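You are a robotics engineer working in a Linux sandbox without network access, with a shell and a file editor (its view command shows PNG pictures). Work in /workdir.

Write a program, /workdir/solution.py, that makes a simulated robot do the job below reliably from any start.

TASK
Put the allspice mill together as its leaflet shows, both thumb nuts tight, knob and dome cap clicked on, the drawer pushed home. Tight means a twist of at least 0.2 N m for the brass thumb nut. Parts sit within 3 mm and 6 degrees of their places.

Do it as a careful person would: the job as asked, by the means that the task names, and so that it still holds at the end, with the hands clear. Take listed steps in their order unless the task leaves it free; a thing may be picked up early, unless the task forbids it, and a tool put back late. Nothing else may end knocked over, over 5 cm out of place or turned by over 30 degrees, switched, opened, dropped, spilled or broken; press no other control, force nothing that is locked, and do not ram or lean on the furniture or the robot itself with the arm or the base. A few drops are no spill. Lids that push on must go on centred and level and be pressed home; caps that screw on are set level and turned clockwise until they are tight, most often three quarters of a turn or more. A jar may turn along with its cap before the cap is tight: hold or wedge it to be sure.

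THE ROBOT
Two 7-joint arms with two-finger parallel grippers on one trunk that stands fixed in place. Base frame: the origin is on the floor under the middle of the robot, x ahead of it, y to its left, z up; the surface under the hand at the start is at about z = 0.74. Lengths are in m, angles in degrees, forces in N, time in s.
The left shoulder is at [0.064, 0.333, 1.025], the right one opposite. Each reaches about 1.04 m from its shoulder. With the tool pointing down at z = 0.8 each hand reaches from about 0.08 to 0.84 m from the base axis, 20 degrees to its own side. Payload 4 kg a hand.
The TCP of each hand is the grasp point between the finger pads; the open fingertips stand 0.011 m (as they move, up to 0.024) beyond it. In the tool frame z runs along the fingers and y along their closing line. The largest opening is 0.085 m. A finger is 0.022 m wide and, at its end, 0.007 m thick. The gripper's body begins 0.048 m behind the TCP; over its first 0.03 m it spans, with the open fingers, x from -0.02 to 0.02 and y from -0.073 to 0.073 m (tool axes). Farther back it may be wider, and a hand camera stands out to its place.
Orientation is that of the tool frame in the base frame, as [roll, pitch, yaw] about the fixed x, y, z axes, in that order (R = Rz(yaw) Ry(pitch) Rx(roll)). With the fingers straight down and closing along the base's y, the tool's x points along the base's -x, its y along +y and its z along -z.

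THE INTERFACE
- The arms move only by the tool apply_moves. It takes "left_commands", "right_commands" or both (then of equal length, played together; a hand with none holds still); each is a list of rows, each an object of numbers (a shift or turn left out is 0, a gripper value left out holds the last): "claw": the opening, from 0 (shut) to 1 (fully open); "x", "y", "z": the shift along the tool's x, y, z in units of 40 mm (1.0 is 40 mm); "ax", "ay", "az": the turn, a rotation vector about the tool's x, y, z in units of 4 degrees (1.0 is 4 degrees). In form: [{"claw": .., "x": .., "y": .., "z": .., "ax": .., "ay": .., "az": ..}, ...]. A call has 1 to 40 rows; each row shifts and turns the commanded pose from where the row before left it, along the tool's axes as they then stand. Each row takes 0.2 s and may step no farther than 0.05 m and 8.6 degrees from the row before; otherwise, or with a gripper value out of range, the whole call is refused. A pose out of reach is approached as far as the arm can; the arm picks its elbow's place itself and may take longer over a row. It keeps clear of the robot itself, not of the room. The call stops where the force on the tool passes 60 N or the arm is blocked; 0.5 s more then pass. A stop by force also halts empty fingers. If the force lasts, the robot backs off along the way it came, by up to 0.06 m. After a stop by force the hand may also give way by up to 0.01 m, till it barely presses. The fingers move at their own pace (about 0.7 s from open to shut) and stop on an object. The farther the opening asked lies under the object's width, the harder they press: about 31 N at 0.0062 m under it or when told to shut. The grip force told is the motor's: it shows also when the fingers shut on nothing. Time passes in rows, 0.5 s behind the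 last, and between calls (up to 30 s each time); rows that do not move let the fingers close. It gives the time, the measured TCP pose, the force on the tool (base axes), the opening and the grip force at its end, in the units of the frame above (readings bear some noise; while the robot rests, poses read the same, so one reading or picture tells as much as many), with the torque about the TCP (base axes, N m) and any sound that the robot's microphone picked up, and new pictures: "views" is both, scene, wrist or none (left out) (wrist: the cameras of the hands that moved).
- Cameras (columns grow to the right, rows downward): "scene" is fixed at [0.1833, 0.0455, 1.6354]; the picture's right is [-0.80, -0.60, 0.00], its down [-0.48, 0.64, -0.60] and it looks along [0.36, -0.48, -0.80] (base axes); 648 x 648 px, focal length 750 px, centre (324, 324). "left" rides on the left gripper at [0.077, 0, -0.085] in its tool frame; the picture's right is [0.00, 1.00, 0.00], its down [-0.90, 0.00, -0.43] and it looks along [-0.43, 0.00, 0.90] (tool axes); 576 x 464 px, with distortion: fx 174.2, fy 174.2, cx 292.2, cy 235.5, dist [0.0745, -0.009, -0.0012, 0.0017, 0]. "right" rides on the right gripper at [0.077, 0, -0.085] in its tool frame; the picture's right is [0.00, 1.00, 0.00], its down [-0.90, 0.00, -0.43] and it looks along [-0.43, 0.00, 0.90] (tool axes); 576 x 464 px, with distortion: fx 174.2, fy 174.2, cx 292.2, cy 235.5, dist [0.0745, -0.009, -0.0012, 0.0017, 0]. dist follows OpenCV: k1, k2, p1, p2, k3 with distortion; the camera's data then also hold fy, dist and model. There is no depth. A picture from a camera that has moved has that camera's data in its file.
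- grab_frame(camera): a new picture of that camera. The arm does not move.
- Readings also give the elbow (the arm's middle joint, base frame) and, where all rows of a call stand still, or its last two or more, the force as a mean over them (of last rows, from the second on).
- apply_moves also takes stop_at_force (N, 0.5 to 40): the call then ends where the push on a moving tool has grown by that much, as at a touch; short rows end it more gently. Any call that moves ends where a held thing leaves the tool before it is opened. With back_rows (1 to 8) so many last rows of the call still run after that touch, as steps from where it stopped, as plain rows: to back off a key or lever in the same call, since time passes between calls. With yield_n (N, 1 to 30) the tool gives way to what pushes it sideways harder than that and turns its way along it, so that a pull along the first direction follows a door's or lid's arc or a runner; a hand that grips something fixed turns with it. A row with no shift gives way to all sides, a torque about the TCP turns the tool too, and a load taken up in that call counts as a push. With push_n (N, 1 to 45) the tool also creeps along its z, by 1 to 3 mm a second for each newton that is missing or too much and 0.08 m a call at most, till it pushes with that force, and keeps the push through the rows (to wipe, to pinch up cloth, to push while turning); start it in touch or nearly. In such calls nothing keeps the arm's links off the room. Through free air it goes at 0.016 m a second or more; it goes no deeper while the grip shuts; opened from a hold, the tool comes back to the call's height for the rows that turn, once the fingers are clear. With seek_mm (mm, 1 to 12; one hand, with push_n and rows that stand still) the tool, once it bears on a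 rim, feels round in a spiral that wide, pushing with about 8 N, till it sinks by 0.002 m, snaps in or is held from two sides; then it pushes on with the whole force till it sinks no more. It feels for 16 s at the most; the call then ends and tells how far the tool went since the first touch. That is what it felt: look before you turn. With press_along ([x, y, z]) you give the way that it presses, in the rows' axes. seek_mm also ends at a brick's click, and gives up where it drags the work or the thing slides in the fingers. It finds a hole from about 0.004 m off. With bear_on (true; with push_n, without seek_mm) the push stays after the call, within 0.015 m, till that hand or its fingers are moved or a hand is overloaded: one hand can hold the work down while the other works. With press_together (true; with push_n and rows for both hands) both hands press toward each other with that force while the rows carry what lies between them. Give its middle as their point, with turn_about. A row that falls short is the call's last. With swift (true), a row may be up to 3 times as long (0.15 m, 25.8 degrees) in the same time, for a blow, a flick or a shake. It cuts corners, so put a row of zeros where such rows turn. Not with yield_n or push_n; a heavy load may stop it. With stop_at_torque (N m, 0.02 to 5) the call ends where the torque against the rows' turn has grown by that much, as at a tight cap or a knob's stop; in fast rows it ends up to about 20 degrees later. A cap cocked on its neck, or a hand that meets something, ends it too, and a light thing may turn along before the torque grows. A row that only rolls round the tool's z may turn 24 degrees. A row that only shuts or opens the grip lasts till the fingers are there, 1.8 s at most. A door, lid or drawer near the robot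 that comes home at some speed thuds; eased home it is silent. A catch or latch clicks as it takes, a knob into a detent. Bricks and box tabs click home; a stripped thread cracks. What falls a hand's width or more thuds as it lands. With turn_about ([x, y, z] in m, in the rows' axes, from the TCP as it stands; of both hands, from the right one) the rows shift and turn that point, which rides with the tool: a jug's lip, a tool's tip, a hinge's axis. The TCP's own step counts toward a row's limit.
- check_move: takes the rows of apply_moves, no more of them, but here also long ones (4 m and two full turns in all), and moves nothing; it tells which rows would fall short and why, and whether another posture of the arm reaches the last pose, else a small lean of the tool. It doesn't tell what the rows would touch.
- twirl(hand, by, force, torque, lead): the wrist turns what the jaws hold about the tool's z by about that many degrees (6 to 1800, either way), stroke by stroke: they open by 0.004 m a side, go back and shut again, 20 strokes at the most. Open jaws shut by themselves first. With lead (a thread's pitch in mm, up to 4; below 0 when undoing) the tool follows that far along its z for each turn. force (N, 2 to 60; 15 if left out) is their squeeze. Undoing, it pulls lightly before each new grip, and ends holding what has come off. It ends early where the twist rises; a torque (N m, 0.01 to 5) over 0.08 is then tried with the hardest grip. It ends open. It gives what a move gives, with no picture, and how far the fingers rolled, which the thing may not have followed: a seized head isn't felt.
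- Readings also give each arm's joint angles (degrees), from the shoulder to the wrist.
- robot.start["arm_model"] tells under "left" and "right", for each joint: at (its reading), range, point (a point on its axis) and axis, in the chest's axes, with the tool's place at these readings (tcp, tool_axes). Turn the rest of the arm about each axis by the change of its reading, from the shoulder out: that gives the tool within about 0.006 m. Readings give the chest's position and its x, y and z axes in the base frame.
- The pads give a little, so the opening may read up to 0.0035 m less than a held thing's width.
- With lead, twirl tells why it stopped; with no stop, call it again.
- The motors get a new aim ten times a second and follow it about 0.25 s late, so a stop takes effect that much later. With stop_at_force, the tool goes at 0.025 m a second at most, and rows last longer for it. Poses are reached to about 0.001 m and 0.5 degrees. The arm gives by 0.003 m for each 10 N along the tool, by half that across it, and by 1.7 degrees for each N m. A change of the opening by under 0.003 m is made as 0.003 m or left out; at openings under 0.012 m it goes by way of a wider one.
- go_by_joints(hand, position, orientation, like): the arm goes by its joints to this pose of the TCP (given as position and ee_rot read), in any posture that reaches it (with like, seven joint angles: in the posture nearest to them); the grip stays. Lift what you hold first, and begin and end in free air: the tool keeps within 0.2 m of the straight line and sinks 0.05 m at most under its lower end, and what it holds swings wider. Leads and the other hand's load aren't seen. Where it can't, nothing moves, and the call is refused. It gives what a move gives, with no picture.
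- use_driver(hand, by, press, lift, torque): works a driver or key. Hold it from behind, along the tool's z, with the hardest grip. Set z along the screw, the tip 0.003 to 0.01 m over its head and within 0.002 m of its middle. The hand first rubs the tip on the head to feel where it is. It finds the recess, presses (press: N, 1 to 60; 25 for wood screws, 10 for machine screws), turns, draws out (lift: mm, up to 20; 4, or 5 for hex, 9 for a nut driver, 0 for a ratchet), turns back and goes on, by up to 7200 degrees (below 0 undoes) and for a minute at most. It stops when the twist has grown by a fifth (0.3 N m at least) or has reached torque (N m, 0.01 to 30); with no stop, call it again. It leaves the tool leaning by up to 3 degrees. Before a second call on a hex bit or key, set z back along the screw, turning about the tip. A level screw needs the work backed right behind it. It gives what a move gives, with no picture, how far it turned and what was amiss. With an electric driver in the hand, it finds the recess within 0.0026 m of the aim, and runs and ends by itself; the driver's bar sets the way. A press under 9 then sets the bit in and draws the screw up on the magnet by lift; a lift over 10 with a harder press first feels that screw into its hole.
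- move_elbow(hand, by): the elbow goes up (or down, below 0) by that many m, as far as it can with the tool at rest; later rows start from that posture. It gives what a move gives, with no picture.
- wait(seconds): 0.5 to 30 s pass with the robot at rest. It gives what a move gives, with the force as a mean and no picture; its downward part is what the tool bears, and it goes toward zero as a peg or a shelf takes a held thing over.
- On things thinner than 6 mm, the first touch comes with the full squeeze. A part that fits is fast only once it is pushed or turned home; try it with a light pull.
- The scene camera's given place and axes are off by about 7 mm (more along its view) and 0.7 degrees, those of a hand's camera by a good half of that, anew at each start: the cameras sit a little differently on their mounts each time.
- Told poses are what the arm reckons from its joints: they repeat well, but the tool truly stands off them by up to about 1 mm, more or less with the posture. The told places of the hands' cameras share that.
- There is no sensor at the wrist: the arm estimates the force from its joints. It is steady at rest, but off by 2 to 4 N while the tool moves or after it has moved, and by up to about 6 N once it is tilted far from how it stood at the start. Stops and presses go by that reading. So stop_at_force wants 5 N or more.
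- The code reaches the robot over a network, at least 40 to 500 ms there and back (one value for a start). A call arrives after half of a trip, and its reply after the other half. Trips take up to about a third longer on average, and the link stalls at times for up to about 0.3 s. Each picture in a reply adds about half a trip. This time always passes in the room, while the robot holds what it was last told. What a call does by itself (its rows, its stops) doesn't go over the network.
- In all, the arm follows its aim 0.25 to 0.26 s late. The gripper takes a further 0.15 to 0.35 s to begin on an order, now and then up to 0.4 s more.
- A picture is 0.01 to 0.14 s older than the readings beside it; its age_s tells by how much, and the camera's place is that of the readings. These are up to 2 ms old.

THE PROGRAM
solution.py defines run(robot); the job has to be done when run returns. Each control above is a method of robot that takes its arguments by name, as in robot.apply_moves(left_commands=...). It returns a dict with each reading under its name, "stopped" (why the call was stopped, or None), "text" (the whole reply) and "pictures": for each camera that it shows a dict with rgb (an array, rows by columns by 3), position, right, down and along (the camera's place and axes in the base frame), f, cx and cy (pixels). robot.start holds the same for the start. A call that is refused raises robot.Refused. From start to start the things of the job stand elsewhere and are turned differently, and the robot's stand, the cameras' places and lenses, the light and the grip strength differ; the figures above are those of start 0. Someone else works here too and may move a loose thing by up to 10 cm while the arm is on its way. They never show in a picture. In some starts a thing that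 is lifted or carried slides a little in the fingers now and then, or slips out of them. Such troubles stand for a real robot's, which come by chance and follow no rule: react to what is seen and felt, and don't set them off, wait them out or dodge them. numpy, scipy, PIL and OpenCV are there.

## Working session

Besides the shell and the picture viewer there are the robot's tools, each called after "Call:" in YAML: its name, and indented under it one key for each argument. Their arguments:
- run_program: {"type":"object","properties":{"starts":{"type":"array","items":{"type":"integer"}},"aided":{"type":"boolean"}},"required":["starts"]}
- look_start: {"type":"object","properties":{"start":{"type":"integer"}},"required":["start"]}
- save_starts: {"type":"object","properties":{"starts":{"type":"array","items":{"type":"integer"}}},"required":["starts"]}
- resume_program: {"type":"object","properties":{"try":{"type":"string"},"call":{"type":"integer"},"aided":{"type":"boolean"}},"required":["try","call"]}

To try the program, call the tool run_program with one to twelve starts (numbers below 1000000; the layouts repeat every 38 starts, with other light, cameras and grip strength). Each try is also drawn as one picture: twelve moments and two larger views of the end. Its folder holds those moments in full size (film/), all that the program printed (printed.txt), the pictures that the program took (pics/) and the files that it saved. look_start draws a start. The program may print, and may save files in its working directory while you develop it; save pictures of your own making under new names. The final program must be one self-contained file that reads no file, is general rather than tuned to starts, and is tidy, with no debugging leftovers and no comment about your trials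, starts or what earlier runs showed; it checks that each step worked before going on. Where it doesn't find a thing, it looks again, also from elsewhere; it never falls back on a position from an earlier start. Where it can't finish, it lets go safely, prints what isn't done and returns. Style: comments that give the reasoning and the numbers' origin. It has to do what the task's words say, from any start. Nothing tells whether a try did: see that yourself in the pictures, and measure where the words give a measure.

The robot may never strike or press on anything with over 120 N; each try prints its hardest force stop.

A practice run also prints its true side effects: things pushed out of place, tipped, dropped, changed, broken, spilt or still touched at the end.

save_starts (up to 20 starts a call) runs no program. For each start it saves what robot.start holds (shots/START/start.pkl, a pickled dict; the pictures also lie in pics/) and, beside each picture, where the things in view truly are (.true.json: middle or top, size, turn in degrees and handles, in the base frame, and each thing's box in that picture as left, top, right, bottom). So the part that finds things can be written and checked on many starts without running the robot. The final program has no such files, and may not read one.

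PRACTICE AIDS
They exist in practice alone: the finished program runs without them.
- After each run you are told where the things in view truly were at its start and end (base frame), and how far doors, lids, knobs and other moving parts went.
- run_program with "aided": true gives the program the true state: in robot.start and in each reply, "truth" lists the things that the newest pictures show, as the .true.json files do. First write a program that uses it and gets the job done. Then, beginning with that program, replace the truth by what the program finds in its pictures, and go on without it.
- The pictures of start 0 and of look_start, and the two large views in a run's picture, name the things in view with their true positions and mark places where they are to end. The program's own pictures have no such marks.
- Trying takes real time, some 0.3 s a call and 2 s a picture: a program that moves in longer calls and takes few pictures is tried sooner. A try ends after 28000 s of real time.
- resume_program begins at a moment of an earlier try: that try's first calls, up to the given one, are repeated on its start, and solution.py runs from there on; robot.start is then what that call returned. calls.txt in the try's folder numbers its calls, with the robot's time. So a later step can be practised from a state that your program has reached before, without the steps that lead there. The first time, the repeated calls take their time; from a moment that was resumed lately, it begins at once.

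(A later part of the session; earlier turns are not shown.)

Call:
run_program:
  starts: [76,78,64,84,56,69,89,90,63,60,86,62]
  aided: true

```text
start 76: the program ran to its end; ended at 1354 s after 241 calls; force stops 0; side effects: none; picture: runs/020_start76/film.png
truly, at the start (base frame, m): walnut mill box middle [0.654, -0.371, 0.806], turned -92.0 degrees; ring burr middle [0.647, -0.549, 0.75], turned -131.0 degrees; burr spindle middle [0.704, -0.183, 0.804], turned -88.0 degrees; copper hopper middle [0.568, -0.224, 0.763], turned 1.0 degrees; iron bridge middle [0.648, -0.15, 0.767], turned -88.0 degrees; brass bush middle [0.508, -0.202, 0.75], turned 115.0 degrees; red grind ring middle [0.604, -0.712, 0.747], turned -42.0 degrees; steel crank middle [0.441, -0.294, 0.749], turned 4.0 degrees; catch drawer middle [0.427, -0.486, 0.76], turned 149.0 degrees; brass thumb nut middle [0.5, -0.386, 0.747], turned 72.0 degrees; brass thumb nut middle [0.733, -0.678, 0.747], turned -152.0 degrees; black dome cap middle [0.724, -0.476, 0.749], turned 9.0 degrees; walnut crank knob middle [0.508, -0.511, 0.754], turned 3.0 degrees; cork stopper middle [0.482, -0.049, 0.752], turned -90.0 degrees; cork stopper middle [0.482, 0.013, 0.752], turned -90.0 degrees; cork stopper middle [0.482, 0.075, 0.752], turned -90.0 degrees
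truly, at the end (base frame, m): walnut mill box middle [0.654, -0.372, 0.806], turned -92.0 degrees; ring burr middle [0.654, -0.372, 0.818], turned -92.0 degrees; burr spindle middle [0.654, -0.372, 0.856], turned -87.0 degrees; copper hopper middle [0.655, -0.372, 0.831], turned -1.0 degrees; iron bridge middle [0.654, -0.371, 0.858], turned -93.0 degrees; brass bush middle [0.654, -0.372, 0.864], turned 107.0 degrees; red grind ring middle [0.654, -0.372, 0.881], turned -22.0 degrees; steel crank middle [0.655, -0.408, 0.898], turned -89.0 degrees; catch drawer middle [0.624, -0.37, 0.772], turned -92.0 degrees; brass thumb nut middle [0.652, -0.423, 0.869], turned 39.0 degrees; brass thumb nut middle [0.657, -0.32, 0.869], turned 153.0 degrees; black dome cap middle [0.654, -0.373, 0.913], turned 5.0 degrees; walnut crank knob middle [0.656, -0.445, 0.906], turned -1.0 degrees; spindle stand middle [0.675, -0.149, 0.751], turned -88.0 degrees; mill leaflet middle [0.862, -0.354, 0.873], turned -88.0 degrees; cork stopper middle [0.482, -0.049, 0.752], turned -90.0 degrees

start 78: the program ran to its end; ended at 2911 s after 372 calls; force stops 0; side effects: none; picture: runs/020_start78/film.png
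truly, at the start (base frame, m): walnut mill box middle [0.652, -0.37, 0.806], turned -82.0 degrees; ring burr middle [0.549, -0.579, 0.75], turned 7.0 degrees; burr spindle middle [0.715, -0.2, 0.804], turned -90.0 degrees; copper hopper middle [0.412, -0.267, 0.763], turned -159.0 degrees; iron bridge middle [0.66, -0.165, 0.767], turned -90.0 degrees; brass bush middle [0.601, -0.09, 0.75], turned 34.0 degrees; red grind ring middle [0.404, -0.556, 0.747], turned 167.0 degrees; steel crank middle [0.659, -0.562, 0.749], turned 41.0 degrees; catch drawer middle [0.554, -0.229, 0.76], turned -103.0 degrees; brass thumb nut middle [0.471, -0.472, 0.747], turned 172.0 degrees; brass thumb nut middle [0.53, -0.353, 0.747], turned 172.0 degrees; black dome cap middle [0.595, -0.713, 0.749], turned -154.0 degrees; walnut crank knob middle [0.539, -0.518, 0.754], turned 43.0 degrees; cork stopper middle [0.482, 0.013, 0.752], turned -90.0 degrees; cork stopper middle [0.482, -0.049, 0.752], turned -90.0 degrees; cork stopper middle [0.482, 0.075, 0.752], turned -90.0 degrees
truly, at the end (base frame, m): walnut mill box middle [0.652, -0.37, 0.806], turned -82.0 degrees; ring burr middle [0.652, -0.37, 0.818], turned -83.0 degrees; burr spindle middle [0.652, -0.37, 0.856], turned -116.0 degrees; copper hopper middle [0.651, -0.37, 0.831], turned -167.0 degrees; iron bridge middle [0.652, -0.37, 0.858], turned -83.0 degrees; brass bush middle [0.601, -0.09, 0.75], turned 34.0 degrees; red grind ring middle [0.404, -0.556, 0.747], turned 167.0 degrees; steel crank middle [0.659, -0.562, 0.749], turned 41.0 degrees; catch drawer middle [0.554, -0.229, 0.76], turned -103.0 degrees; brass thumb nut middle [0.645, -0.318, 0.869], turned 138.0 degrees; brass thumb nut middle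 [0.659, -0.421, 0.869], turned 134.0 degrees; black dome cap middle [0.595, -0.713, 0.749], turned -154.0 degrees; walnut crank knob middle [0.539, -0.518, 0.754], turned 43.0 degrees; mill leaflet middle [0.865, -0.356, 0.873], turned -92.0 degrees; spindle stand middle [0.687, -0.165, 0.751], turned -90.0 degrees; rack upright middle [0.627, -0.013, 0.782], turned -90.0 degrees
    ~^^^^^^^^^^^^^^^
  File "solution.py", line 1617, in _
    return o(j,*a)
  File "solution.py", line 1528, in attempt
    return action(*arguments)
  File "solution.py", line 1499, in screw_down
    raise Trouble("a thumb nut doesn't get tight")
<run_path>.Trouble: a thumb nut doesn't get tight

start 64: the program ran to its end; ended at 286 s after 96 calls; force stops 0; side effects: none; picture: runs/020_start64/film.png
truly, at the start (base frame, m): walnut mill box middle [0.647, -0.385, 0.806], turned -87.0 degrees; ring burr middle [0.511, -0.626, 0.75], turned -37.0 degrees; burr spindle middle [0.661, -0.226, 0.804], turned -87.0 degrees; copper hopper middle [0.478, -0.11, 0.763], turned 175.0 degrees; iron bridge middle [0.604, -0.194, 0.767], turned -87.0 degrees; brass bush middle [0.802, -0.05, 0.75], turned -100.0 degrees; red grind ring middle [0.577, -0.716, 0.747], turned 2.0 degrees; steel crank middle [0.509, -0.368, 0.749], turned -130.0 degrees; catch drawer middle [0.47, -0.225, 0.76], turned 63.0 degrees; brass thumb nut middle [0.382, -0.526, 0.747], turned -80.0 degrees; brass thumb nut middle [0.387, -0.399, 0.747], turned -12.0 degrees; black dome cap middle [0.436, -0.372, 0.749], turned -87.0 degrees; walnut crank knob middle [0.642, -0.599, 0.754], turned 82.0 degrees; header sign middle [0.701, 0.015, 0.83], turned -90.0 degrees; rack upright middle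 [0.627, -0.013, 0.782], turned -90.0 degrees; rack upright middle [0.627, 0.043, 0.782], turned -90.0 degrees
truly, at the end (base frame, m): walnut mill box middle [0.647, -0.385, 0.806], turned -87.0 degrees; ring burr middle [0.647, -0.385, 0.818], turned -87.0 degrees; burr spindle middle [0.659, -0.238, 0.763], turned 37.0 degrees; copper hopper middle [0.478, -0.11, 0.763], turned 175.0 degrees; iron bridge middle [0.604, -0.194, 0.767], turned -87.0 degrees; brass bush middle [0.802, -0.05, 0.75], turned -100.0 degrees; red grind ring middle [0.577, -0.716, 0.747], turned 2.0 degrees; steel crank middle [0.509, -0.368, 0.749], turned -130.0 degrees; catch drawer middle [0.47, -0.225, 0.76], turned 63.0 degrees; brass thumb nut middle [0.382, -0.526, 0.747], turned -80.0 degrees; brass thumb nut middle [0.387, -0.399, 0.747], turned -12.0 degrees; black dome cap middle [0.436, -0.372, 0.749], turned -87.0 degrees; walnut crank knob middle [0.642, -0.599, 0.754], turned 82.0 degrees; header sign middle [0.701, 0.015, 0.83], turned -90.0 degrees; rack upright middle [0.627, -0.013, 0.782], turned -90.0 degrees; rack upright middle [0.627, 0.043, 0.782], turned -90.0 degrees
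              ~^^^^^^^^^^^^^^^
  File "solution.py", line 1617, in _
    return o(j,*a)
  File "solution.py", line 1528, in attempt
    return action(*arguments)
  File "solution.py", line 1463, in place
    raise Trouble(f"the {step.name} wasn't found")
<run_path>.Trouble: the spindle wasn't found

start 84: the program ran to its end; ended at 2085 s after 328 calls; force stops 0; side effects: none; picture: runs/020_start84/film.png
truly, at the start (base frame, m): walnut mill box middle [0.656, -0.444, 0.806], turned 82.0 degrees; ring burr middle [0.435, -0.669, 0.75], turned 60.0 degrees; burr spindle middle [0.712, -0.304, 0.804], turned -90.0 degrees; copper hopper middle [0.554, -0.226, 0.763], turned 151.0 degrees; iron bridge middle [0.657, -0.269, 0.767], turned -90.0 degrees; brass bush middle [0.483, -0.289, 0.75], turned 168.0 degrees; red grind ring middle [0.426, -0.765, 0.747], turned 12.0 degrees; steel crank middle [0.67, -0.639, 0.749], turned -159.0 degrees; catch drawer middle [0.371, -0.415, 0.76], turned 38.0 degrees; brass thumb nut middle [0.482, -0.481, 0.747], turned -135.0 degrees; brass thumb nut middle [0.569, -0.578, 0.747], turned -179.0 degrees; black dome cap middle [0.487, -0.549, 0.749], turned -83.0 degrees; walnut crank knob middle [0.653, -0.788, 0.754], turned 171.0 degrees; cork stopper middle [0.482, -0.087, 0.752], turned -90.0 degrees; cork stopper middle [0.482, -0.025, 0.752], turned -90.0 degrees; price sign middle [0.56, -0.085, 0.763], turned -90.0 degrees
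truly, at the end (base frame, m): walnut mill box middle [0.561, -0.46, 0.806], turned 82.0 degrees; ring burr middle [0.561, -0.46, 0.818], turned 82.0 degrees; burr spindle middle [0.561, -0.46, 0.856], turned -92.0 degrees; copper hopper middle [0.561, -0.46, 0.831], turned 157.0 degrees; iron bridge middle [0.561, -0.461, 0.858], turned -99.0 degrees; brass bush middle [0.561, -0.46, 0.864], turned -145.0 degrees; red grind ring middle [0.561, -0.46, 0.881], turned 65.0 degrees; steel crank middle [0.562, -0.424, 0.896], turned 87.0 degrees; catch drawer middle [0.371, -0.415, 0.76], turned 38.0 degrees; brass thumb nut middle [0.553, -0.511, 0.869], turned -170.0 degrees; brass thumb nut middle [0.568, -0.408, 0.869], turned 134.0 degrees; black dome cap middle [0.487, -0.549, 0.749], turned -83.0 degrees; walnut crank knob middle [0.596, -0.749, 0.754], turned -63.0 degrees; header sign middle [0.701, -0.085, 0.83], turned -90.0 degrees; rack upright middle [0.627, -0.057, 0.782], turned -90.0 degrees; rack upright middle [0.627, -0.113, 0.782], turned -90.0 degrees
                 ~^^^^^^^^^^^^^^^
  File "solution.py", line 1617, in _
    return o(j,*a)
  File "solution.py", line 1528, in attempt
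    return action(*arguments)
  File "solution.py", line 1463, in place
    raise Trouble(f"the {step.name} wasn't found")
<run_path>.Trouble: the knob wasn't found

start 56: the program ran to its end; ended at 3058 s after 290 calls; force stops 0; side effects: none; picture: runs/020_start56/film.png
truly, at the start (base frame, m): walnut mill box middle [0.624, -0.414, 0.806], turned 122.0 degrees; ring burr middle [0.398, -0.447, 0.75], turned -136.0 degrees; burr spindle middle [0.715, -0.25, 0.804], turned -90.0 degrees; copper hopper middle [0.789, -0.1, 0.763], turned 20.0 degrees; iron bridge middle [0.66, -0.215, 0.767], turned -90.0 degrees; brass bush middle [0.607, -0.139, 0.75], turned -175.0 degrees; red grind ring middle [0.616, -0.55, 0.747], turned -53.0 degrees; steel crank middle [0.495, -0.757, 0.749], turned -169.0 degrees; catch drawer middle [0.452, -0.306, 0.76], turned 124.0 degrees; brass thumb nut middle [0.677, -0.658, 0.747], turned -79.0 degrees; brass thumb nut middle [0.762, -0.715, 0.747], turned -74.0 degrees; black dome cap middle [0.67, -0.56, 0.749], turned -109.0 degrees; walnut crank knob middle [0.463, -0.486, 0.754], turned -26.0 degrees; header sign middle [0.701, -0.035, 0.83], turned -90.0 degrees; rack upright middle [0.627, -0.063, 0.782], turned -90.0 degrees; rack upright middle [0.627, -0.007, 0.782], turned -90.0 degrees
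truly, at the end (base frame, m): walnut mill box middle [0.568, -0.458, 0.806], turned 123.0 degrees; ring burr middle [0.568, -0.458, 0.818], turned -60.0 degrees; burr spindle middle [0.568, -0.458, 0.856], turned -57.0 degrees; copper hopper middle [0.569, -0.458, 0.831], turned -18.0 degrees; iron bridge middle [0.568, -0.459, 0.858], turned -57.0 degrees; brass bush middle [0.607, -0.139, 0.75], turned -175.0 degrees; red grind ring middle [0.616, -0.55, 0.747], turned -53.0 degrees; steel crank middle [0.495, -0.757, 0.749], turned -169.0 degrees; catch drawer middle [0.452, -0.306, 0.76], turned 124.0 degrees; brass thumb nut middle [0.54, -0.414, 0.869], turned -83.0 degrees; brass thumb nut middle [0.596, -0.501, 0.869], turned -95.0 degrees; black dome cap middle [0.67, -0.56, 0.749], turned -109.0 degrees; walnut crank knob middle [0.463, -0.486, 0.754], turned -26.0 degrees; mill leaflet middle [0.868, -0.411, 0.873], turned -87.0 degrees; spindle stand middle [0.687, -0.215, 0.751], turned -90.0 degrees; lemongrass stalk middle [0.497, 0.349, 0.787], turned -90.0 degrees
    ~^^^^^^^^^^^^^^^
  File "solution.py", line 1617, in _
    return o(j,*a)
  File "solution.py", line 1528, in attempt
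    return action(*arguments)
  File "solution.py", line 1499, in screw_down
    raise Trouble("a thumb nut doesn't get tight")
<run_path>.Trouble: a thumb nut doesn't get tight

start 69: the program ran to its end; ended at 330 s after 108 calls; force stops 0; side effects: mill hopper is still touched; picture: runs/020_start69/film.png
truly, at the start (base frame, m): walnut mill box middle [0.749, -0.691, 0.806], turned 19.0 degrees; ring burr middle [0.452, -0.233, 0.75], turned 140.0 degrees; burr spindle middle [0.672, -0.273, 0.804], turned -94.0 degrees; copper hopper middle [0.448, -0.146, 0.763], turned -31.0 degrees; iron bridge middle [0.62, -0.234, 0.767], turned -94.0 degrees; brass bush middle [0.654, -0.084, 0.75], turned -122.0 degrees; red grind ring middle [0.605, -0.485, 0.747], turned -150.0 degrees; steel crank middle [0.517, -0.567, 0.749], turned 149.0 degrees; catch drawer middle [0.646, -0.401, 0.76], turned -95.0 degrees; brass thumb nut middle [0.554, -0.404, 0.747], turned -87.0 degrees; brass thumb nut middle [0.677, -0.564, 0.747], turned 94.0 degrees; black dome cap middle [0.557, -0.218, 0.749], turned -84.0 degrees; walnut crank knob middle [0.509, -0.461, 0.754], turned -79.0 degrees; cork stopper middle [0.482, -0.049, 0.752], turned -90.0 degrees; cork stopper middle [0.482, 0.013, 0.752], turned -90.0 degrees; cork stopper middle [0.482, 0.075, 0.752], turned -90.0 degrees
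truly, at the end (base frame, m): walnut mill box middle [0.543, -0.708, 0.806], turned -11.0 degrees; ring burr middle [0.543, -0.708, 0.818], turned 169.0 degrees; burr spindle middle [0.543, -0.709, 0.856], turned -101.0 degrees; copper hopper middle [0.131, -0.355, 0.768], turned 158.0 degrees; iron bridge middle [0.62, -0.234, 0.767], turned -94.0 degrees; brass bush middle [0.654, -0.084, 0.75], turned -122.0 degrees; red grind ring middle [0.605, -0.485, 0.747], turned -150.0 degrees; steel crank middle [0.518, -0.566, 0.749], turned 149.0 degrees; catch drawer middle [0.646, -0.401, 0.76], turned -95.0 degrees; brass thumb nut middle [0.554, -0.404, 0.747], turned -87.0 degrees; brass thumb nut middle [0.677, -0.564, 0.747], turned 94.0 degrees; black dome cap middle [0.557, -0.218, 0.749], turned -84.0 degrees; walnut crank knob middle [0.509, -0.461, 0.754], turned -79.0 degrees; header sign middle [0.701, 0.015, 0.83], turned -90.0 degrees; rack upright middle [0.627, -0.013, 0.782], turned -90.0 degrees; rack upright middle [0.627, 0.043, 0.782], turned -90.0 degrees
               ~^^^^^^^^^^^^^^^
  File "solution.py", line 1617, in _
    return o(j,*a)
  File "solution.py", line 1528, in attempt
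    return action(*arguments)
  File "solution.py", line 1463, in place
    raise Trouble(f"the {step.name} wasn't found")
<run_path>.Trouble: the hopper wasn't found

start 89: the program ran to its end; ended at 1197 s after 193 calls; force stops 0; side effects: none; picture: runs/020_start89/film.png
truly, at the start (base frame, m): walnut mill box middle [0.648, -0.356, 0.806], turned -90.0 degrees; ring burr middle [0.414, -0.429, 0.75], turned 85.0 degrees; burr spindle middle [0.715, -0.225, 0.804], turned -91.0 degrees; copper hopper middle [0.521, -0.392, 0.763], turned 178.0 degrees; iron bridge middle [0.66, -0.189, 0.767], turned -91.0 degrees; brass bush middle [0.775, -0.092, 0.75], turned 130.0 degrees; red grind ring middle [0.691, -0.559, 0.747], turned -177.0 degrees; steel crank middle [0.698, -0.659, 0.749], turned -85.0 degrees; catch drawer middle [0.393, -0.34, 0.76], turned -114.0 degrees; brass thumb nut middle [0.433, -0.246, 0.747], turned -125.0 degrees; brass thumb nut middle [0.504, -0.552, 0.747], turned -45.0 degrees; black dome cap middle [0.394, -0.593, 0.749], turned 173.0 degrees; walnut crank knob middle [0.531, -0.271, 0.754], turned 167.0 degrees; cork stopper middle [0.482, -0.049, 0.752], turned -90.0 degrees; cork stopper middle [0.482, 0.013, 0.752], turned -90.0 degrees; price sign middle [0.56, 0.015, 0.763], turned -90.0 degrees
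truly, at the end (base frame, m): walnut mill box middle [0.648, -0.356, 0.806], turned -90.0 degrees; ring burr middle [0.648, -0.356, 0.818], turned 90.0 degrees; burr spindle middle [0.648, -0.356, 0.856], turned -91.0 degrees; copper hopper middle [0.648, -0.356, 0.831], turned 163.0 degrees; iron bridge middle [0.648, -0.355, 0.858], turned -91.0 degrees; brass bush middle [0.648, -0.356, 0.864], turned 134.0 degrees; red grind ring middle [0.648, -0.356, 0.881], turned -174.0 degrees; steel crank middle [0.647, -0.392, 0.898], turned -92.0 degrees; catch drawer middle [0.618, -0.356, 0.772], turned -90.0 degrees; brass thumb nut middle [0.649, -0.304, 0.869], turned -157.0 degrees; brass thumb nut middle [0.648, -0.408, 0.869], turned -83.0 degrees; black dome cap middle [0.648, -0.357, 0.913], turned -173.0 degrees; walnut crank knob middle [0.646, -0.429, 0.906], turned 160.0 degrees; spindle stand middle [0.687, -0.19, 0.751], turned -92.0 degrees; mill leaflet middle [0.853, -0.361, 0.873], turned -90.0 degrees; cork stopper middle [0.482, -0.049, 0.752], turned -90.0 degrees

start 90: the program ran to its end; ended at 811 s after 195 calls; force stops 0; side effects: none; picture: runs/020_start90/film.png
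truly, at the start (base frame, m): walnut mill box middle [0.652, -0.52, 0.806], turned -91.0 degrees; ring burr middle [0.493, -0.606, 0.75], turned 129.0 degrees; burr spindle middle [0.704, -0.252, 0.804], turned -96.0 degrees; copper hopper middle [0.383, -0.291, 0.763], turned 56.0 degrees; iron bridge middle [0.653, -0.211, 0.767], turned -96.0 degrees; brass bush middle [0.553, -0.275, 0.75], turned -36.0 degrees; red grind ring middle [0.599, -0.402, 0.747], turned 150.0 degrees; steel crank middle [0.584, -0.712, 0.749], turned -52.0 degrees; catch drawer middle [0.45, -0.39, 0.76], turned 76.0 degrees; brass thumb nut middle [0.643, -0.342, 0.747], turned -72.0 degrees; brass thumb nut middle [0.694, -0.676, 0.747], turned -41.0 degrees; black dome cap middle [0.588, -0.353, 0.749], turned -170.0 degrees; walnut crank knob middle [0.49, -0.501, 0.754], turned -167.0 degrees; cork stopper middle [0.482, 0.013, 0.752], turned -90.0 degrees; cork stopper middle [0.482, -0.049, 0.752], turned -90.0 degrees; cork stopper middle [0.482, 0.075, 0.752], turned -90.0 degrees
truly, at the end (base frame, m): walnut mill box middle [0.652, -0.52, 0.806], turned -91.0 degrees; ring burr middle [0.652, -0.519, 0.818], turned 90.0 degrees; burr spindle middle [0.652, -0.52, 0.856], turned -92.0 degrees; copper hopper middle [0.652, -0.519, 0.831], turned 55.0 degrees; iron bridge middle [0.652, -0.519, 0.858], turned -91.0 degrees; brass bush middle [0.652, -0.519, 0.864], turned 26.0 degrees; red grind ring middle [0.652, -0.519, 0.881], turned -135.0 degrees; steel crank middle [0.651, -0.556, 0.898], turned -92.0 degrees; catch drawer middle [0.622, -0.519, 0.772], turned -91.0 degrees; brass thumb nut middle [0.653, -0.468, 0.869], turned -104.0 degrees; brass thumb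 nut middle [0.651, -0.572, 0.869], turned -71.0 degrees; black dome cap middle [0.652, -0.52, 0.913], turned -170.0 degrees; walnut crank knob middle [0.65, -0.593, 0.906], turned -127.0 degrees; spindle stand middle [0.679, -0.214, 0.751], turned -96.0 degrees; mill leaflet middle [0.876, -0.388, 0.873], turned -92.0 degrees; lemongrass stalk middle [0.497, 0.399, 0.787], turned -90.0 degrees

start 63: the program ran to its end; ended at 1276 s after 245 calls; force stops 0; side effects: none; picture: runs/020_start63/film.png
truly, at the start (base frame, m): walnut mill box middle [0.711, -0.454, 0.806], turned -3.0 degrees; ring burr middle [0.678, -0.743, 0.75], turned -170.0 degrees; burr spindle middle [0.757, -0.263, 0.804], turned -95.0 degrees; copper hopper middle [0.489, -0.238, 0.763], turned 160.0 degrees; iron bridge middle [0.706, -0.223, 0.767], turned -95.0 degrees; brass bush middle [0.441, -0.419, 0.75], turned 151.0 degrees; red grind ring middle [0.554, -0.483, 0.747], turned 108.0 degrees; steel crank middle [0.636, -0.254, 0.749], turned 109.0 degrees; catch drawer middle [0.57, -0.374, 0.76], turned -171.0 degrees; brass thumb nut middle [0.438, -0.496, 0.747], turned -36.0 degrees; brass thumb nut middle [0.659, -0.607, 0.747], turned 175.0 degrees; black dome cap middle [0.529, -0.579, 0.749], turned 44.0 degrees; walnut crank knob middle [0.725, -0.613, 0.754], turned -135.0 degrees; price sign middle [0.61, -0.035, 0.763], turned -90.0 degrees; cork stopper middle [0.532, -0.099, 0.752], turned -90.0 degrees; cork stopper middle [0.532, -0.037, 0.752], turned -90.0 degrees
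truly, at the end (base frame, m): walnut mill box middle [0.653, -0.404, 0.806], turned -19.0 degrees; ring burr middle [0.654, -0.404, 0.818], turned 160.0 degrees; burr spindle middle [0.653, -0.404, 0.856], turned -110.0 degrees; copper hopper middle [0.654, -0.404, 0.831], turned -159.0 degrees; iron bridge middle [0.653, -0.404, 0.858], turned -19.0 degrees; brass bush middle [0.653, -0.404, 0.864], turned 161.0 degrees; red grind ring middle [0.653, -0.404, 0.881], turned 134.0 degrees; steel crank middle [0.636, -0.254, 0.749], turned 109.0 degrees; catch drawer middle [0.555, -0.367, 0.76], turned 172.0 degrees; brass thumb nut middle [0.604, -0.387, 0.869], turned -5.0 degrees; brass thumb nut middle [0.702, -0.422, 0.869], turned -140.0 degrees; black dome cap middle [0.529, -0.579, 0.749], turned 44.0 degrees; walnut crank knob middle [0.725, -0.613, 0.754], turned -135.0 degrees; spindle stand middle [0.733, -0.224, 0.751], turned -95.0 degrees; rack upright middle [0.677, -0.063, 0.782], turned -90.0 degrees; cork stopper middle [0.532, -0.099, 0.752], turned -90.0 degrees
(part, self.seats(step), lambda tool: self.seat_cost(step, tool, points))
    ~~~~~~~~~^^^^^^^^^^^^^^^^^^^^^^^^^^^^^^^^^^^^^^^^^^^^^^^^^^^^^^^^^^^^^^^^^^^^^^^^^
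  File "solution.py", line 1150, in take
    raise Trouble(f"the {part.name} wasn't gripped")
<run_path>.Trouble: the crank wasn't gripped

start 60: the program ran to its end; ended at 1807 s after 491 calls; force stops 0; side effects: none; picture: runs/020_start60/film.png
truly, at the start (base frame, m): walnut mill box middle [0.709, -0.316, 0.806], turned 93.0 degrees; ring burr middle [0.616, -0.536, 0.75], turned -12.0 degrees; burr spindle middle [0.804, -0.162, 0.804], turned -88.0 degrees; copper hopper middle [0.664, -0.125, 0.763], turned -70.0 degrees; iron bridge middle [0.748, -0.128, 0.767], turned -88.0 degrees; brass bush middle [0.522, -0.105, 0.75], turned 88.0 degrees; red grind ring middle [0.772, -0.484, 0.747], turned 174.0 degrees; steel crank middle [0.501, -0.392, 0.749], turned -178.0 degrees; catch drawer middle [0.52, -0.298, 0.76], turned -69.0 degrees; brass thumb nut middle [0.538, -0.592, 0.747], turned -87.0 degrees; brass thumb nut middle [0.703, -0.558, 0.747], turned 18.0 degrees; black dome cap middle [0.583, -0.412, 0.749], turned -178.0 degrees; walnut crank knob middle [0.657, -0.46, 0.754], turned 71.0 degrees; cork stopper middle [0.582, 0.001, 0.752], turned -90.0 degrees; cork stopper middle [0.582, 0.063, 0.752], turned -90.0 degrees; price sign middle [0.66, 0.065, 0.763], turned -90.0 degrees
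truly, at the end (base frame, m): walnut mill box middle [0.604, -0.292, 0.806], turned 93.0 degrees; ring burr middle [0.604, -0.292, 0.818], turned -86.0 degrees; burr spindle middle [0.604, -0.292, 0.856], turned -85.0 degrees; copper hopper middle [0.603, -0.292, 0.831], turned -67.0 degrees; iron bridge middle [0.604, -0.292, 0.858], turned -87.0 degrees; brass bush middle [0.604, -0.292, 0.864], turned 85.0 degrees; red grind ring middle [0.604, -0.292, 0.881], turned 164.0 degrees; steel crank middle [0.601, -0.255, 0.898], turned 96.0 degrees; catch drawer middle [0.717, -0.293, 0.782], turned 89.0 degrees; brass thumb nut middle [0.607, -0.344, 0.869], turned -114.0 degrees; brass thumb nut middle [0.601, -0.24, 0.869], turned 7.0 degrees; black dome cap middle [0.604, -0.291, 0.913], turned -173.0 degrees; walnut crank knob middle [0.597, -0.219, 0.906], turned 72.0 degrees; spindle stand middle [0.775, -0.128, 0.751], turned -89.0 degrees; mill leaflet middle [0.966, -0.289, 0.873], turned -90.0 degrees; rack upright middle [0.727, 0.037, 0.782], turned -90.0 degrees
                     ~^^^^^^^^^^^^^^^
  File "solution.py", line 1617, in _
    return o(j,*a)
  File "solution.py", line 1528, in attempt
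    return action(*arguments)
  File "solution.py", line 1517, in push_home
    raise Trouble("the drawer isn't home")
<run_path>.Trouble: the drawer isn't home

start 86: the program ran to its end; ended at 263 s after 86 calls; force stops 0; side effects: none; picture: runs/020_start86/film.png
truly, at the start (base frame, m): walnut mill box middle [0.639, -0.355, 0.806], turned -84.0 degrees; ring burr middle [0.573, -0.583, 0.75], turned 0.0 degrees; burr spindle middle [0.707, -0.219, 0.804], turned -92.0 degrees; copper hopper middle [0.853, -0.092, 0.763], turned 72.0 degrees; iron bridge middle [0.654, -0.182, 0.767], turned -92.0 degrees; brass bush middle [0.551, -0.147, 0.75], turned -150.0 degrees; red grind ring middle [0.441, -0.481, 0.747], turned 148.0 degrees; steel crank middle [0.501, -0.688, 0.749], turned -129.0 degrees; catch drawer middle [0.457, -0.319, 0.76], turned 82.0 degrees; brass thumb nut middle [0.551, -0.514, 0.747], turned 179.0 degrees; brass thumb nut middle [0.518, -0.46, 0.747], turned -124.0 degrees; black dome cap middle [0.694, -0.544, 0.749], turned 13.0 degrees; walnut crank knob middle [0.596, -0.468, 0.754], turned -147.0 degrees; cork stopper middle [0.482, -0.049, 0.752], turned -90.0 degrees; cork stopper middle [0.482, 0.013, 0.752], turned -90.0 degrees; price sign middle [0.56, 0.015, 0.763], turned -90.0 degrees
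truly, at the end (base frame, m): walnut mill box middle [0.639, -0.355, 0.806], turned -84.0 degrees; ring burr middle [0.639, -0.356, 0.818], turned -86.0 degrees; burr spindle middle [0.767, -0.125, 0.748], turned -29.0 degrees; copper hopper middle [0.853, -0.092, 0.763], turned 72.0 degrees; iron bridge middle [0.653, -0.182, 0.767], turned -92.0 degrees; brass bush middle [0.551, -0.147, 0.75], turned -150.0 degrees; red grind ring middle [0.441, -0.481, 0.747], turned 148.0 degrees; steel crank middle [0.501, -0.688, 0.749], turned -129.0 degrees; catch drawer middle [0.457, -0.319, 0.76], turned 82.0 degrees; brass thumb nut middle [0.551, -0.514, 0.747], turned 179.0 degrees; brass thumb nut middle [0.518, -0.46, 0.747], turned -124.0 degrees; black dome cap middle [0.694, -0.544, 0.749], turned 13.0 degrees; walnut crank knob middle [0.596, -0.468, 0.754], turned -147.0 degrees; header sign middle [0.701, 0.015, 0.83], turned -90.0 degrees; rack upright middle [0.627, -0.013, 0.782], turned -90.0 degrees; rack upright middle [0.627, 0.043, 0.782], turned -90.0 degrees
              ~^^^^^^^^^^^^^^^
  File "solution.py", line 1617, in _
    return o(j,*a)
  File "solution.py", line 1528, in attempt
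    return action(*arguments)
  File "solution.py", line 1463, in place
    raise Trouble(f"the {step.name} wasn't found")
<run_path>.Trouble: the spindle wasn't found

start 62: the program ran to its end; ended at 1006 s after 246 calls; force stops 0; side effects: none; picture: runs/020_start62/film.png
truly, at the start (base frame, m): walnut mill box middle [0.436, -0.237, 0.806], turned 38.0 degrees; ring burr middle [0.596, -0.555, 0.75], turned -4.0 degrees; burr spindle middle [0.765, -0.25, 0.804], turned -90.0 degrees; copper hopper middle [0.637, -0.141, 0.763], turned 178.0 degrees; iron bridge middle [0.71, -0.215, 0.767], turned -90.0 degrees; brass bush middle [0.922, -0.168, 0.75], turned 86.0 degrees; red grind ring middle [0.408, -0.453, 0.747], turned -98.0 degrees; steel crank middle [0.616, -0.651, 0.749], turned 90.0 degrees; catch drawer middle [0.562, -0.465, 0.76], turned 76.0 degrees; brass thumb nut middle [0.798, -0.702, 0.747], turned -102.0 degrees; brass thumb nut middle [0.67, -0.431, 0.747], turned -152.0 degrees; black dome cap middle [0.664, -0.558, 0.749], turned -103.0 degrees; walnut crank knob middle [0.755, -0.518, 0.754], turned -165.0 degrees; price sign middle [0.61, -0.035, 0.763], turned -90.0 degrees; rack upright middle [0.677, -0.007, 0.782], turned -90.0 degrees; header sign middle [0.751, -0.035, 0.83], turned -90.0 degrees
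truly, at the end (base frame, m): walnut mill box middle [0.436, -0.237, 0.806], turned 38.0 degrees; ring burr middle [0.436, -0.237, 0.818], turned 38.0 degrees; burr spindle middle [0.435, -0.237, 0.856], turned -52.0 degrees; copper hopper middle [0.436, -0.237, 0.831], turned 171.0 degrees; iron bridge middle [0.436, -0.237, 0.858], turned 38.0 degrees; brass bush middle [0.435, -0.237, 0.864], turned 53.0 degrees; red grind ring middle [0.436, -0.237, 0.881], turned -73.0 degrees; steel crank middle [0.463, -0.216, 0.896], turned 38.0 degrees; catch drawer middle [0.562, -0.465, 0.76], turned 76.0 degrees; brass thumb nut middle [0.395, -0.269, 0.869], turned -124.0 degrees; brass thumb nut middle [0.477, -0.205, 0.869], turned -179.0 degrees; black dome cap middle [0.664, -0.558, 0.749], turned -103.0 degrees; walnut crank knob middle [0.792, -0.546, 0.754], turned -91.0 degrees; header sign middle [0.751, -0.035, 0.83], turned -90.0 degrees; rack upright middle [0.677, -0.063, 0.782], turned -90.0 degrees; rack upright middle [0.677, -0.007, 0.782], turned -90.0 degrees
                 ~^^^^^^^^^^^^^^^
  File "solution.py", line 1617, in _
    return o(j,*a)
  File "solution.py", line 1528, in attempt
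    return action(*arguments)
  File "solution.py", line 1463, in place
    raise Trouble(f"the {step.name} wasn't found")
<run_path>.Trouble: the knob wasn't found
```

```bash
cd /workdir; for s in 76 78 64 84 56 69 89 90 63 60 86 62; do echo "== $s"; grep -E "TROUBLE|SLID|heard: (thud|pop|crack)" runs/020_start$s/log.txt | grep -v '^    #' | cut -c1-190 | head -14; done
```

```text
== 76
775 TROUBLE a thumb nut doesn't get tight
921 TROUBLE a thumb nut doesn't get tight
1339 TROUBLE the drawer isn't home
== 78
703 TROUBLE a thumb nut doesn't get tight
924 TROUBLE a thumb nut doesn't get tight
1210 TROUBLE a thumb nut doesn't get tight
1402 TROUBLE a thumb nut doesn't get tight
2143 TROUBLE a thumb nut doesn't get tight
2303 TROUBLE a thumb nut doesn't get tight
2547 TROUBLE a thumb nut doesn't get tight
2679 TROUBLE a thumb nut doesn't get tight
2911 TROUBLE a thumb nut doesn't get tight
== 64
80 TROUBLE the burr wasn't gripped
129.6 ['heard: thud']
130 TROUBLE the spindle slipped out of the fingers
147 TROUBLE the spindle isn't where it was
184 TROUBLE the spindle wasn't found
236 TROUBLE the spindle wasn't found
286 TROUBLE the spindle wasn't found
== 84
766 TROUBLE a thumb nut doesn't get tight
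1420 TROUBLE a thumb nut doesn't get tight
1576 TROUBLE a thumb nut doesn't get tight
1891 hold knob 1 kept [ 0.3  0.  -0. ] slid [-1.7 10.3 -3.1] gain 0.18 w 24.3 yaw 82 tilt -11 TRUE [  7.   -0.2 -12.2] tilt 69 (thought 0) SLID
1893 hold knob 2 kept [ 0.3  0.1 -0.1] slid [-0.6  8.8 -5.8] gain 0.20 w 24.3 yaw 82 tilt -11 TRUE [  7.   -0.1 -12.3] tilt 69 (thought 0) SLID
1896 hold knob 1 kept [-0.1  0.  -0.1] slid [-1.  10.3 -7.2] gain 0.21 w 24.3 yaw 81 tilt -16 TRUE [  6.7   0.3 -12.8] tilt 63 (thought 6) SLID
1898 hold knob 2 kept [-0.6 -0.1 -0.1] slid [-0.2  7.4 -4.4] gain 0.13 w 24.3 yaw 81 tilt -16 TRUE [  7.5   0.3 -12.7] tilt 63 (thought 6) SLID
1913 hold knob 1 kept [1.  0.1 0.3] slid [-0.9  4.   2.4] gain -0.00 w 24.3 yaw 81 tilt -15 TRUE [  8.4   0.  -14.8] tilt 83 (thought 4) SLID
1925 TROUBLE the knob doesn't go into its place
1929 hold knob 1 kept [ 0.2  0.1 -0. ] slid [ 0.6  4.5 -4.7] gain 0.06 w 24.3 yaw 150 tilt -10 TRUE [  9.   -0.3 -16.6] tilt 104 (thought 1) SLID
1931 hold knob 2 kept [-0.1  0.   0. ] slid [ 0.2  4.7 -6.5] gain 0.10 w 24.3 yaw 150 tilt -10 TRUE [  8.8  -0.7 -17. ] tilt 104 (thought 1) SLID
1956 TROUBLE the knob isn't where it was
1994 TROUBLE the knob wasn't found
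2039 TROUBLE the knob wasn't found
== 56
465 TROUBLE the nut wasn't gripped
493 TROUBLE the nut slipped out of the fingers
561 hold nut 1 kept [-0.1  0.  -0.1] slid [-3.9  7.1 -4. ] gain 0.05 w 25.2 yaw 168 tilt -10 TRUE [-1.7  0.   1.4] tilt 179 (thought 0) SLID
1031 TROUBLE a thumb nut doesn't get tight
1387 TROUBLE a thumb nut doesn't get tight
2002 TROUBLE a thumb nut doesn't get tight
2634 TROUBLE a thumb nut doesn't get tight
3058 TROUBLE a thumb nut doesn't get tight
== 69
172.2 ['heard: thud']
172 TROUBLE the hopper slipped out of the fingers
186 TROUBLE the hopper isn't where it was
226 TROUBLE the hopper wasn't found
279 TROUBLE the hopper wasn't found
330 TROUBLE the hopper wasn't found
== 89
== 90
== 63
100 TROUBLE the box isn't where it was dragged to
256 hold nut 1 kept [1.6 0.2 0.4] slid [1.4 0.6 0.6] gain 0.00 w 25.7 yaw 116 tilt -0 TRUE [ 2.3 -0.2 -0.7] tilt 1 (thought 0) SLID
1092 TROUBLE the crank wasn't gripped
1102 TROUBLE the crank wasn't gripped
1158 TROUBLE the crank wasn't gripped
1221 TROUBLE the crank wasn't gripped
1276 TROUBLE the crank wasn't gripped
== 60
244 hold nut 1 kept [1.9 0.2 0.6] slid [ 1.6  1.3 -1.9] gain 0.01 w 26.1 yaw 64 tilt 0 TRUE [ 2.9 -0.5  0.1] tilt 1 (thought 0) SLID
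857 hold drawer 1 kept [ 0.5 -0.   0.5] slid [-0.6 -0.3 -9.1] gain 0.43 w 58.0 yaw 184 tilt -0 TRUE [-1.2  0.2 -5.2] tilt 9 (thought 0) SLID
860 hold drawer 2 kept [ 1.1 -0.2 -0.3] slid [-0.5 -0.3 -9.1] gain 0.15 w 58.0 yaw 184 tilt 0 TRUE [  1.7   0.3 -12.8] tilt 24 (thought 0) SLID
864 hold drawer 1 kept [ 1.   0.1 -0.9] slid [ -0.2   4.3 -11.2] gain 0.18 w 58.0 yaw 183 tilt -9 TRUE [  1.2  -0.1 -13.5] tilt 15 (thought 9) SLID
867 hold drawer 2 kept [-0.2 -0.1 -0.2] slid [ -3.    7.  -11.8] gain 0.13 w 58.0 yaw 184 tilt -9 TRUE [  4.3  -0.1 -18.4] tilt 24 (thought 9) SLID
910 hold drawer 1 kept [-0.6  0.   0.4] slid [ -3.6   5.6 -10.3] gain 0.19 w 58.0 yaw 184 tilt -12 TRUE [  0.5  -0.6 -11. ] tilt 7 (thought 12) SLID
913 hold drawer 2 kept [-0.4 -0.1  0.4] slid [ -0.2   1.9 -11.2] gain 0.14 w 58.0 yaw 184 tilt -11 TRUE [  2.3   0.  -15.7] tilt 17 (thought 11) SLID
973 hold drawer 1 kept [-0.3  0.1  0. ] slid [ -0.1   7.4 -11.2] gain 0.26 w 58.0 yaw 184 tilt -11 TRUE [  3.4  -0.1 -13.6] tilt 15 (thought 11) SLID
976 hold drawer 2 kept [-0.3  0.1  0.2] slid [ -2.1   9.1 -12.3] gain 0.20 w 58.0 yaw 184 tilt -11 TRUE [  6.2  -0.2 -18.2] tilt 24 (thought 11) SLID
1019 TROUBLE the drawer doesn't go into its place
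1027 hold drawer 1 kept [ 0.1  0.  -0.1] slid [  1.6  10.4 -11.9] gain 0.18 w 58.0 yaw 23 tilt -13 TRUE [ 11.2  -0.7 -23.2] tilt 35 (thought 13) SLID
1028 hold drawer 2 kept [ 0.   0.1 -0.1] slid [  3.1   9.  -11. ] gain 0.22 w 58.0 yaw 23 tilt -13 TRUE [ 11.   -0.7 -23.5] tilt 35 (thought 13) SLID
1050 hold drawer 1 kept [-0.9 -0.1 -0.2] slid [-2.8 -0.7 -8.6] gain 0.17 w 58.0 yaw 184 tilt -1 TRUE [-3.1  0.5 -5.7] tilt 8 (thought 0) SLID
1053 hold drawer 2 kept [-0.8 -0.2 -0.1] slid [-2.7 -0.9 -8.6] gain 0.08 w 58.0 yaw 184 tilt -0 TRUE [ -0.6   0.1 -13.3] tilt 24 (thought 0) SLID
== 86
102 TROUBLE the spindle slipped out of the fingers
116 TROUBLE the spindle isn't where it was
156 TROUBLE the spindle wasn't found
210 TROUBLE the spindle wasn't found
263 TROUBLE the spindle wasn't found
== 62
132 TROUBLE the hopper wasn't gripped
796 hold knob 1 kept [-0.3 -0.  -0. ] slid [ 0.  -3.8 -9.3] gain 0.24 w 24.6 yaw 113 tilt -10 TRUE [  0.9   0.1 -10.6] tilt 8 (thought 0) SLID
798 hold knob 2 kept [-0.6 -0.  -0.2] slid [ 0.  -3.9 -9.2] gain 0.21 w 24.6 yaw 113 tilt -10 TRUE [ 0.7 -0.8 -9.6] tilt 8 (thought 0) SLID
805 hold knob 1 kept [-0.8 -0.1 -0.1] slid [-0.7 -2.5 -7.7] gain 0.04 w 24.6 yaw 218 tilt -19 TRUE [  1.5  -0.3 -10.6] tilt 17 (thought 9) SLID
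806 hold knob 1 kept [-0.5 -0.  -0. ] slid [-1.8 10.8 -5.5] gain 0.07 w 24.6 yaw 218 tilt -10 TRUE [  2.   -0.  -10.3] tilt 8 (thought 0) SLID
808 hold knob 2 kept [-0.7 -0.1 -0.1] slid [ 0.4 -4.7 -8.1] gain 0.11 w 24.6 yaw 218 tilt -10 TRUE [  0.9  -0.  -10.4] tilt 8 (thought 0) SLID
825 hold knob 1 kept [-0.2  0.  -0.1] slid [  0.1 -10.2 -10.4] gain 0.09 w 23.8 yaw 218 tilt -18 TRUE [  3.   -0.2 -18.4] tilt 13 (thought 8) SLID
827 hold knob 2 kept [-0.4  0.  -0.2] slid [  0.5 -10.5  -9.6] gain 0.14 w 23.8 yaw 218 tilt -18 TRUE [  3.2  -0.3 -18.3] tilt 13 (thought 8) SLID
842 TROUBLE the knob doesn't go into its place
847 hold knob 1 kept [-0.9 -0.1  0.3] slid [-1.3  4.9 12.6] gain 0.05 w 23.8 yaw 120 tilt -19 TRUE [  3.5   0.  -25. ] tilt 11 (thought 10) SLID
868 TROUBLE the knob isn't where it was
909 TROUBLE the knob wasn't found
958 TROUBLE the knob wasn't found
1005 TROUBLE the knob wasn't found
```

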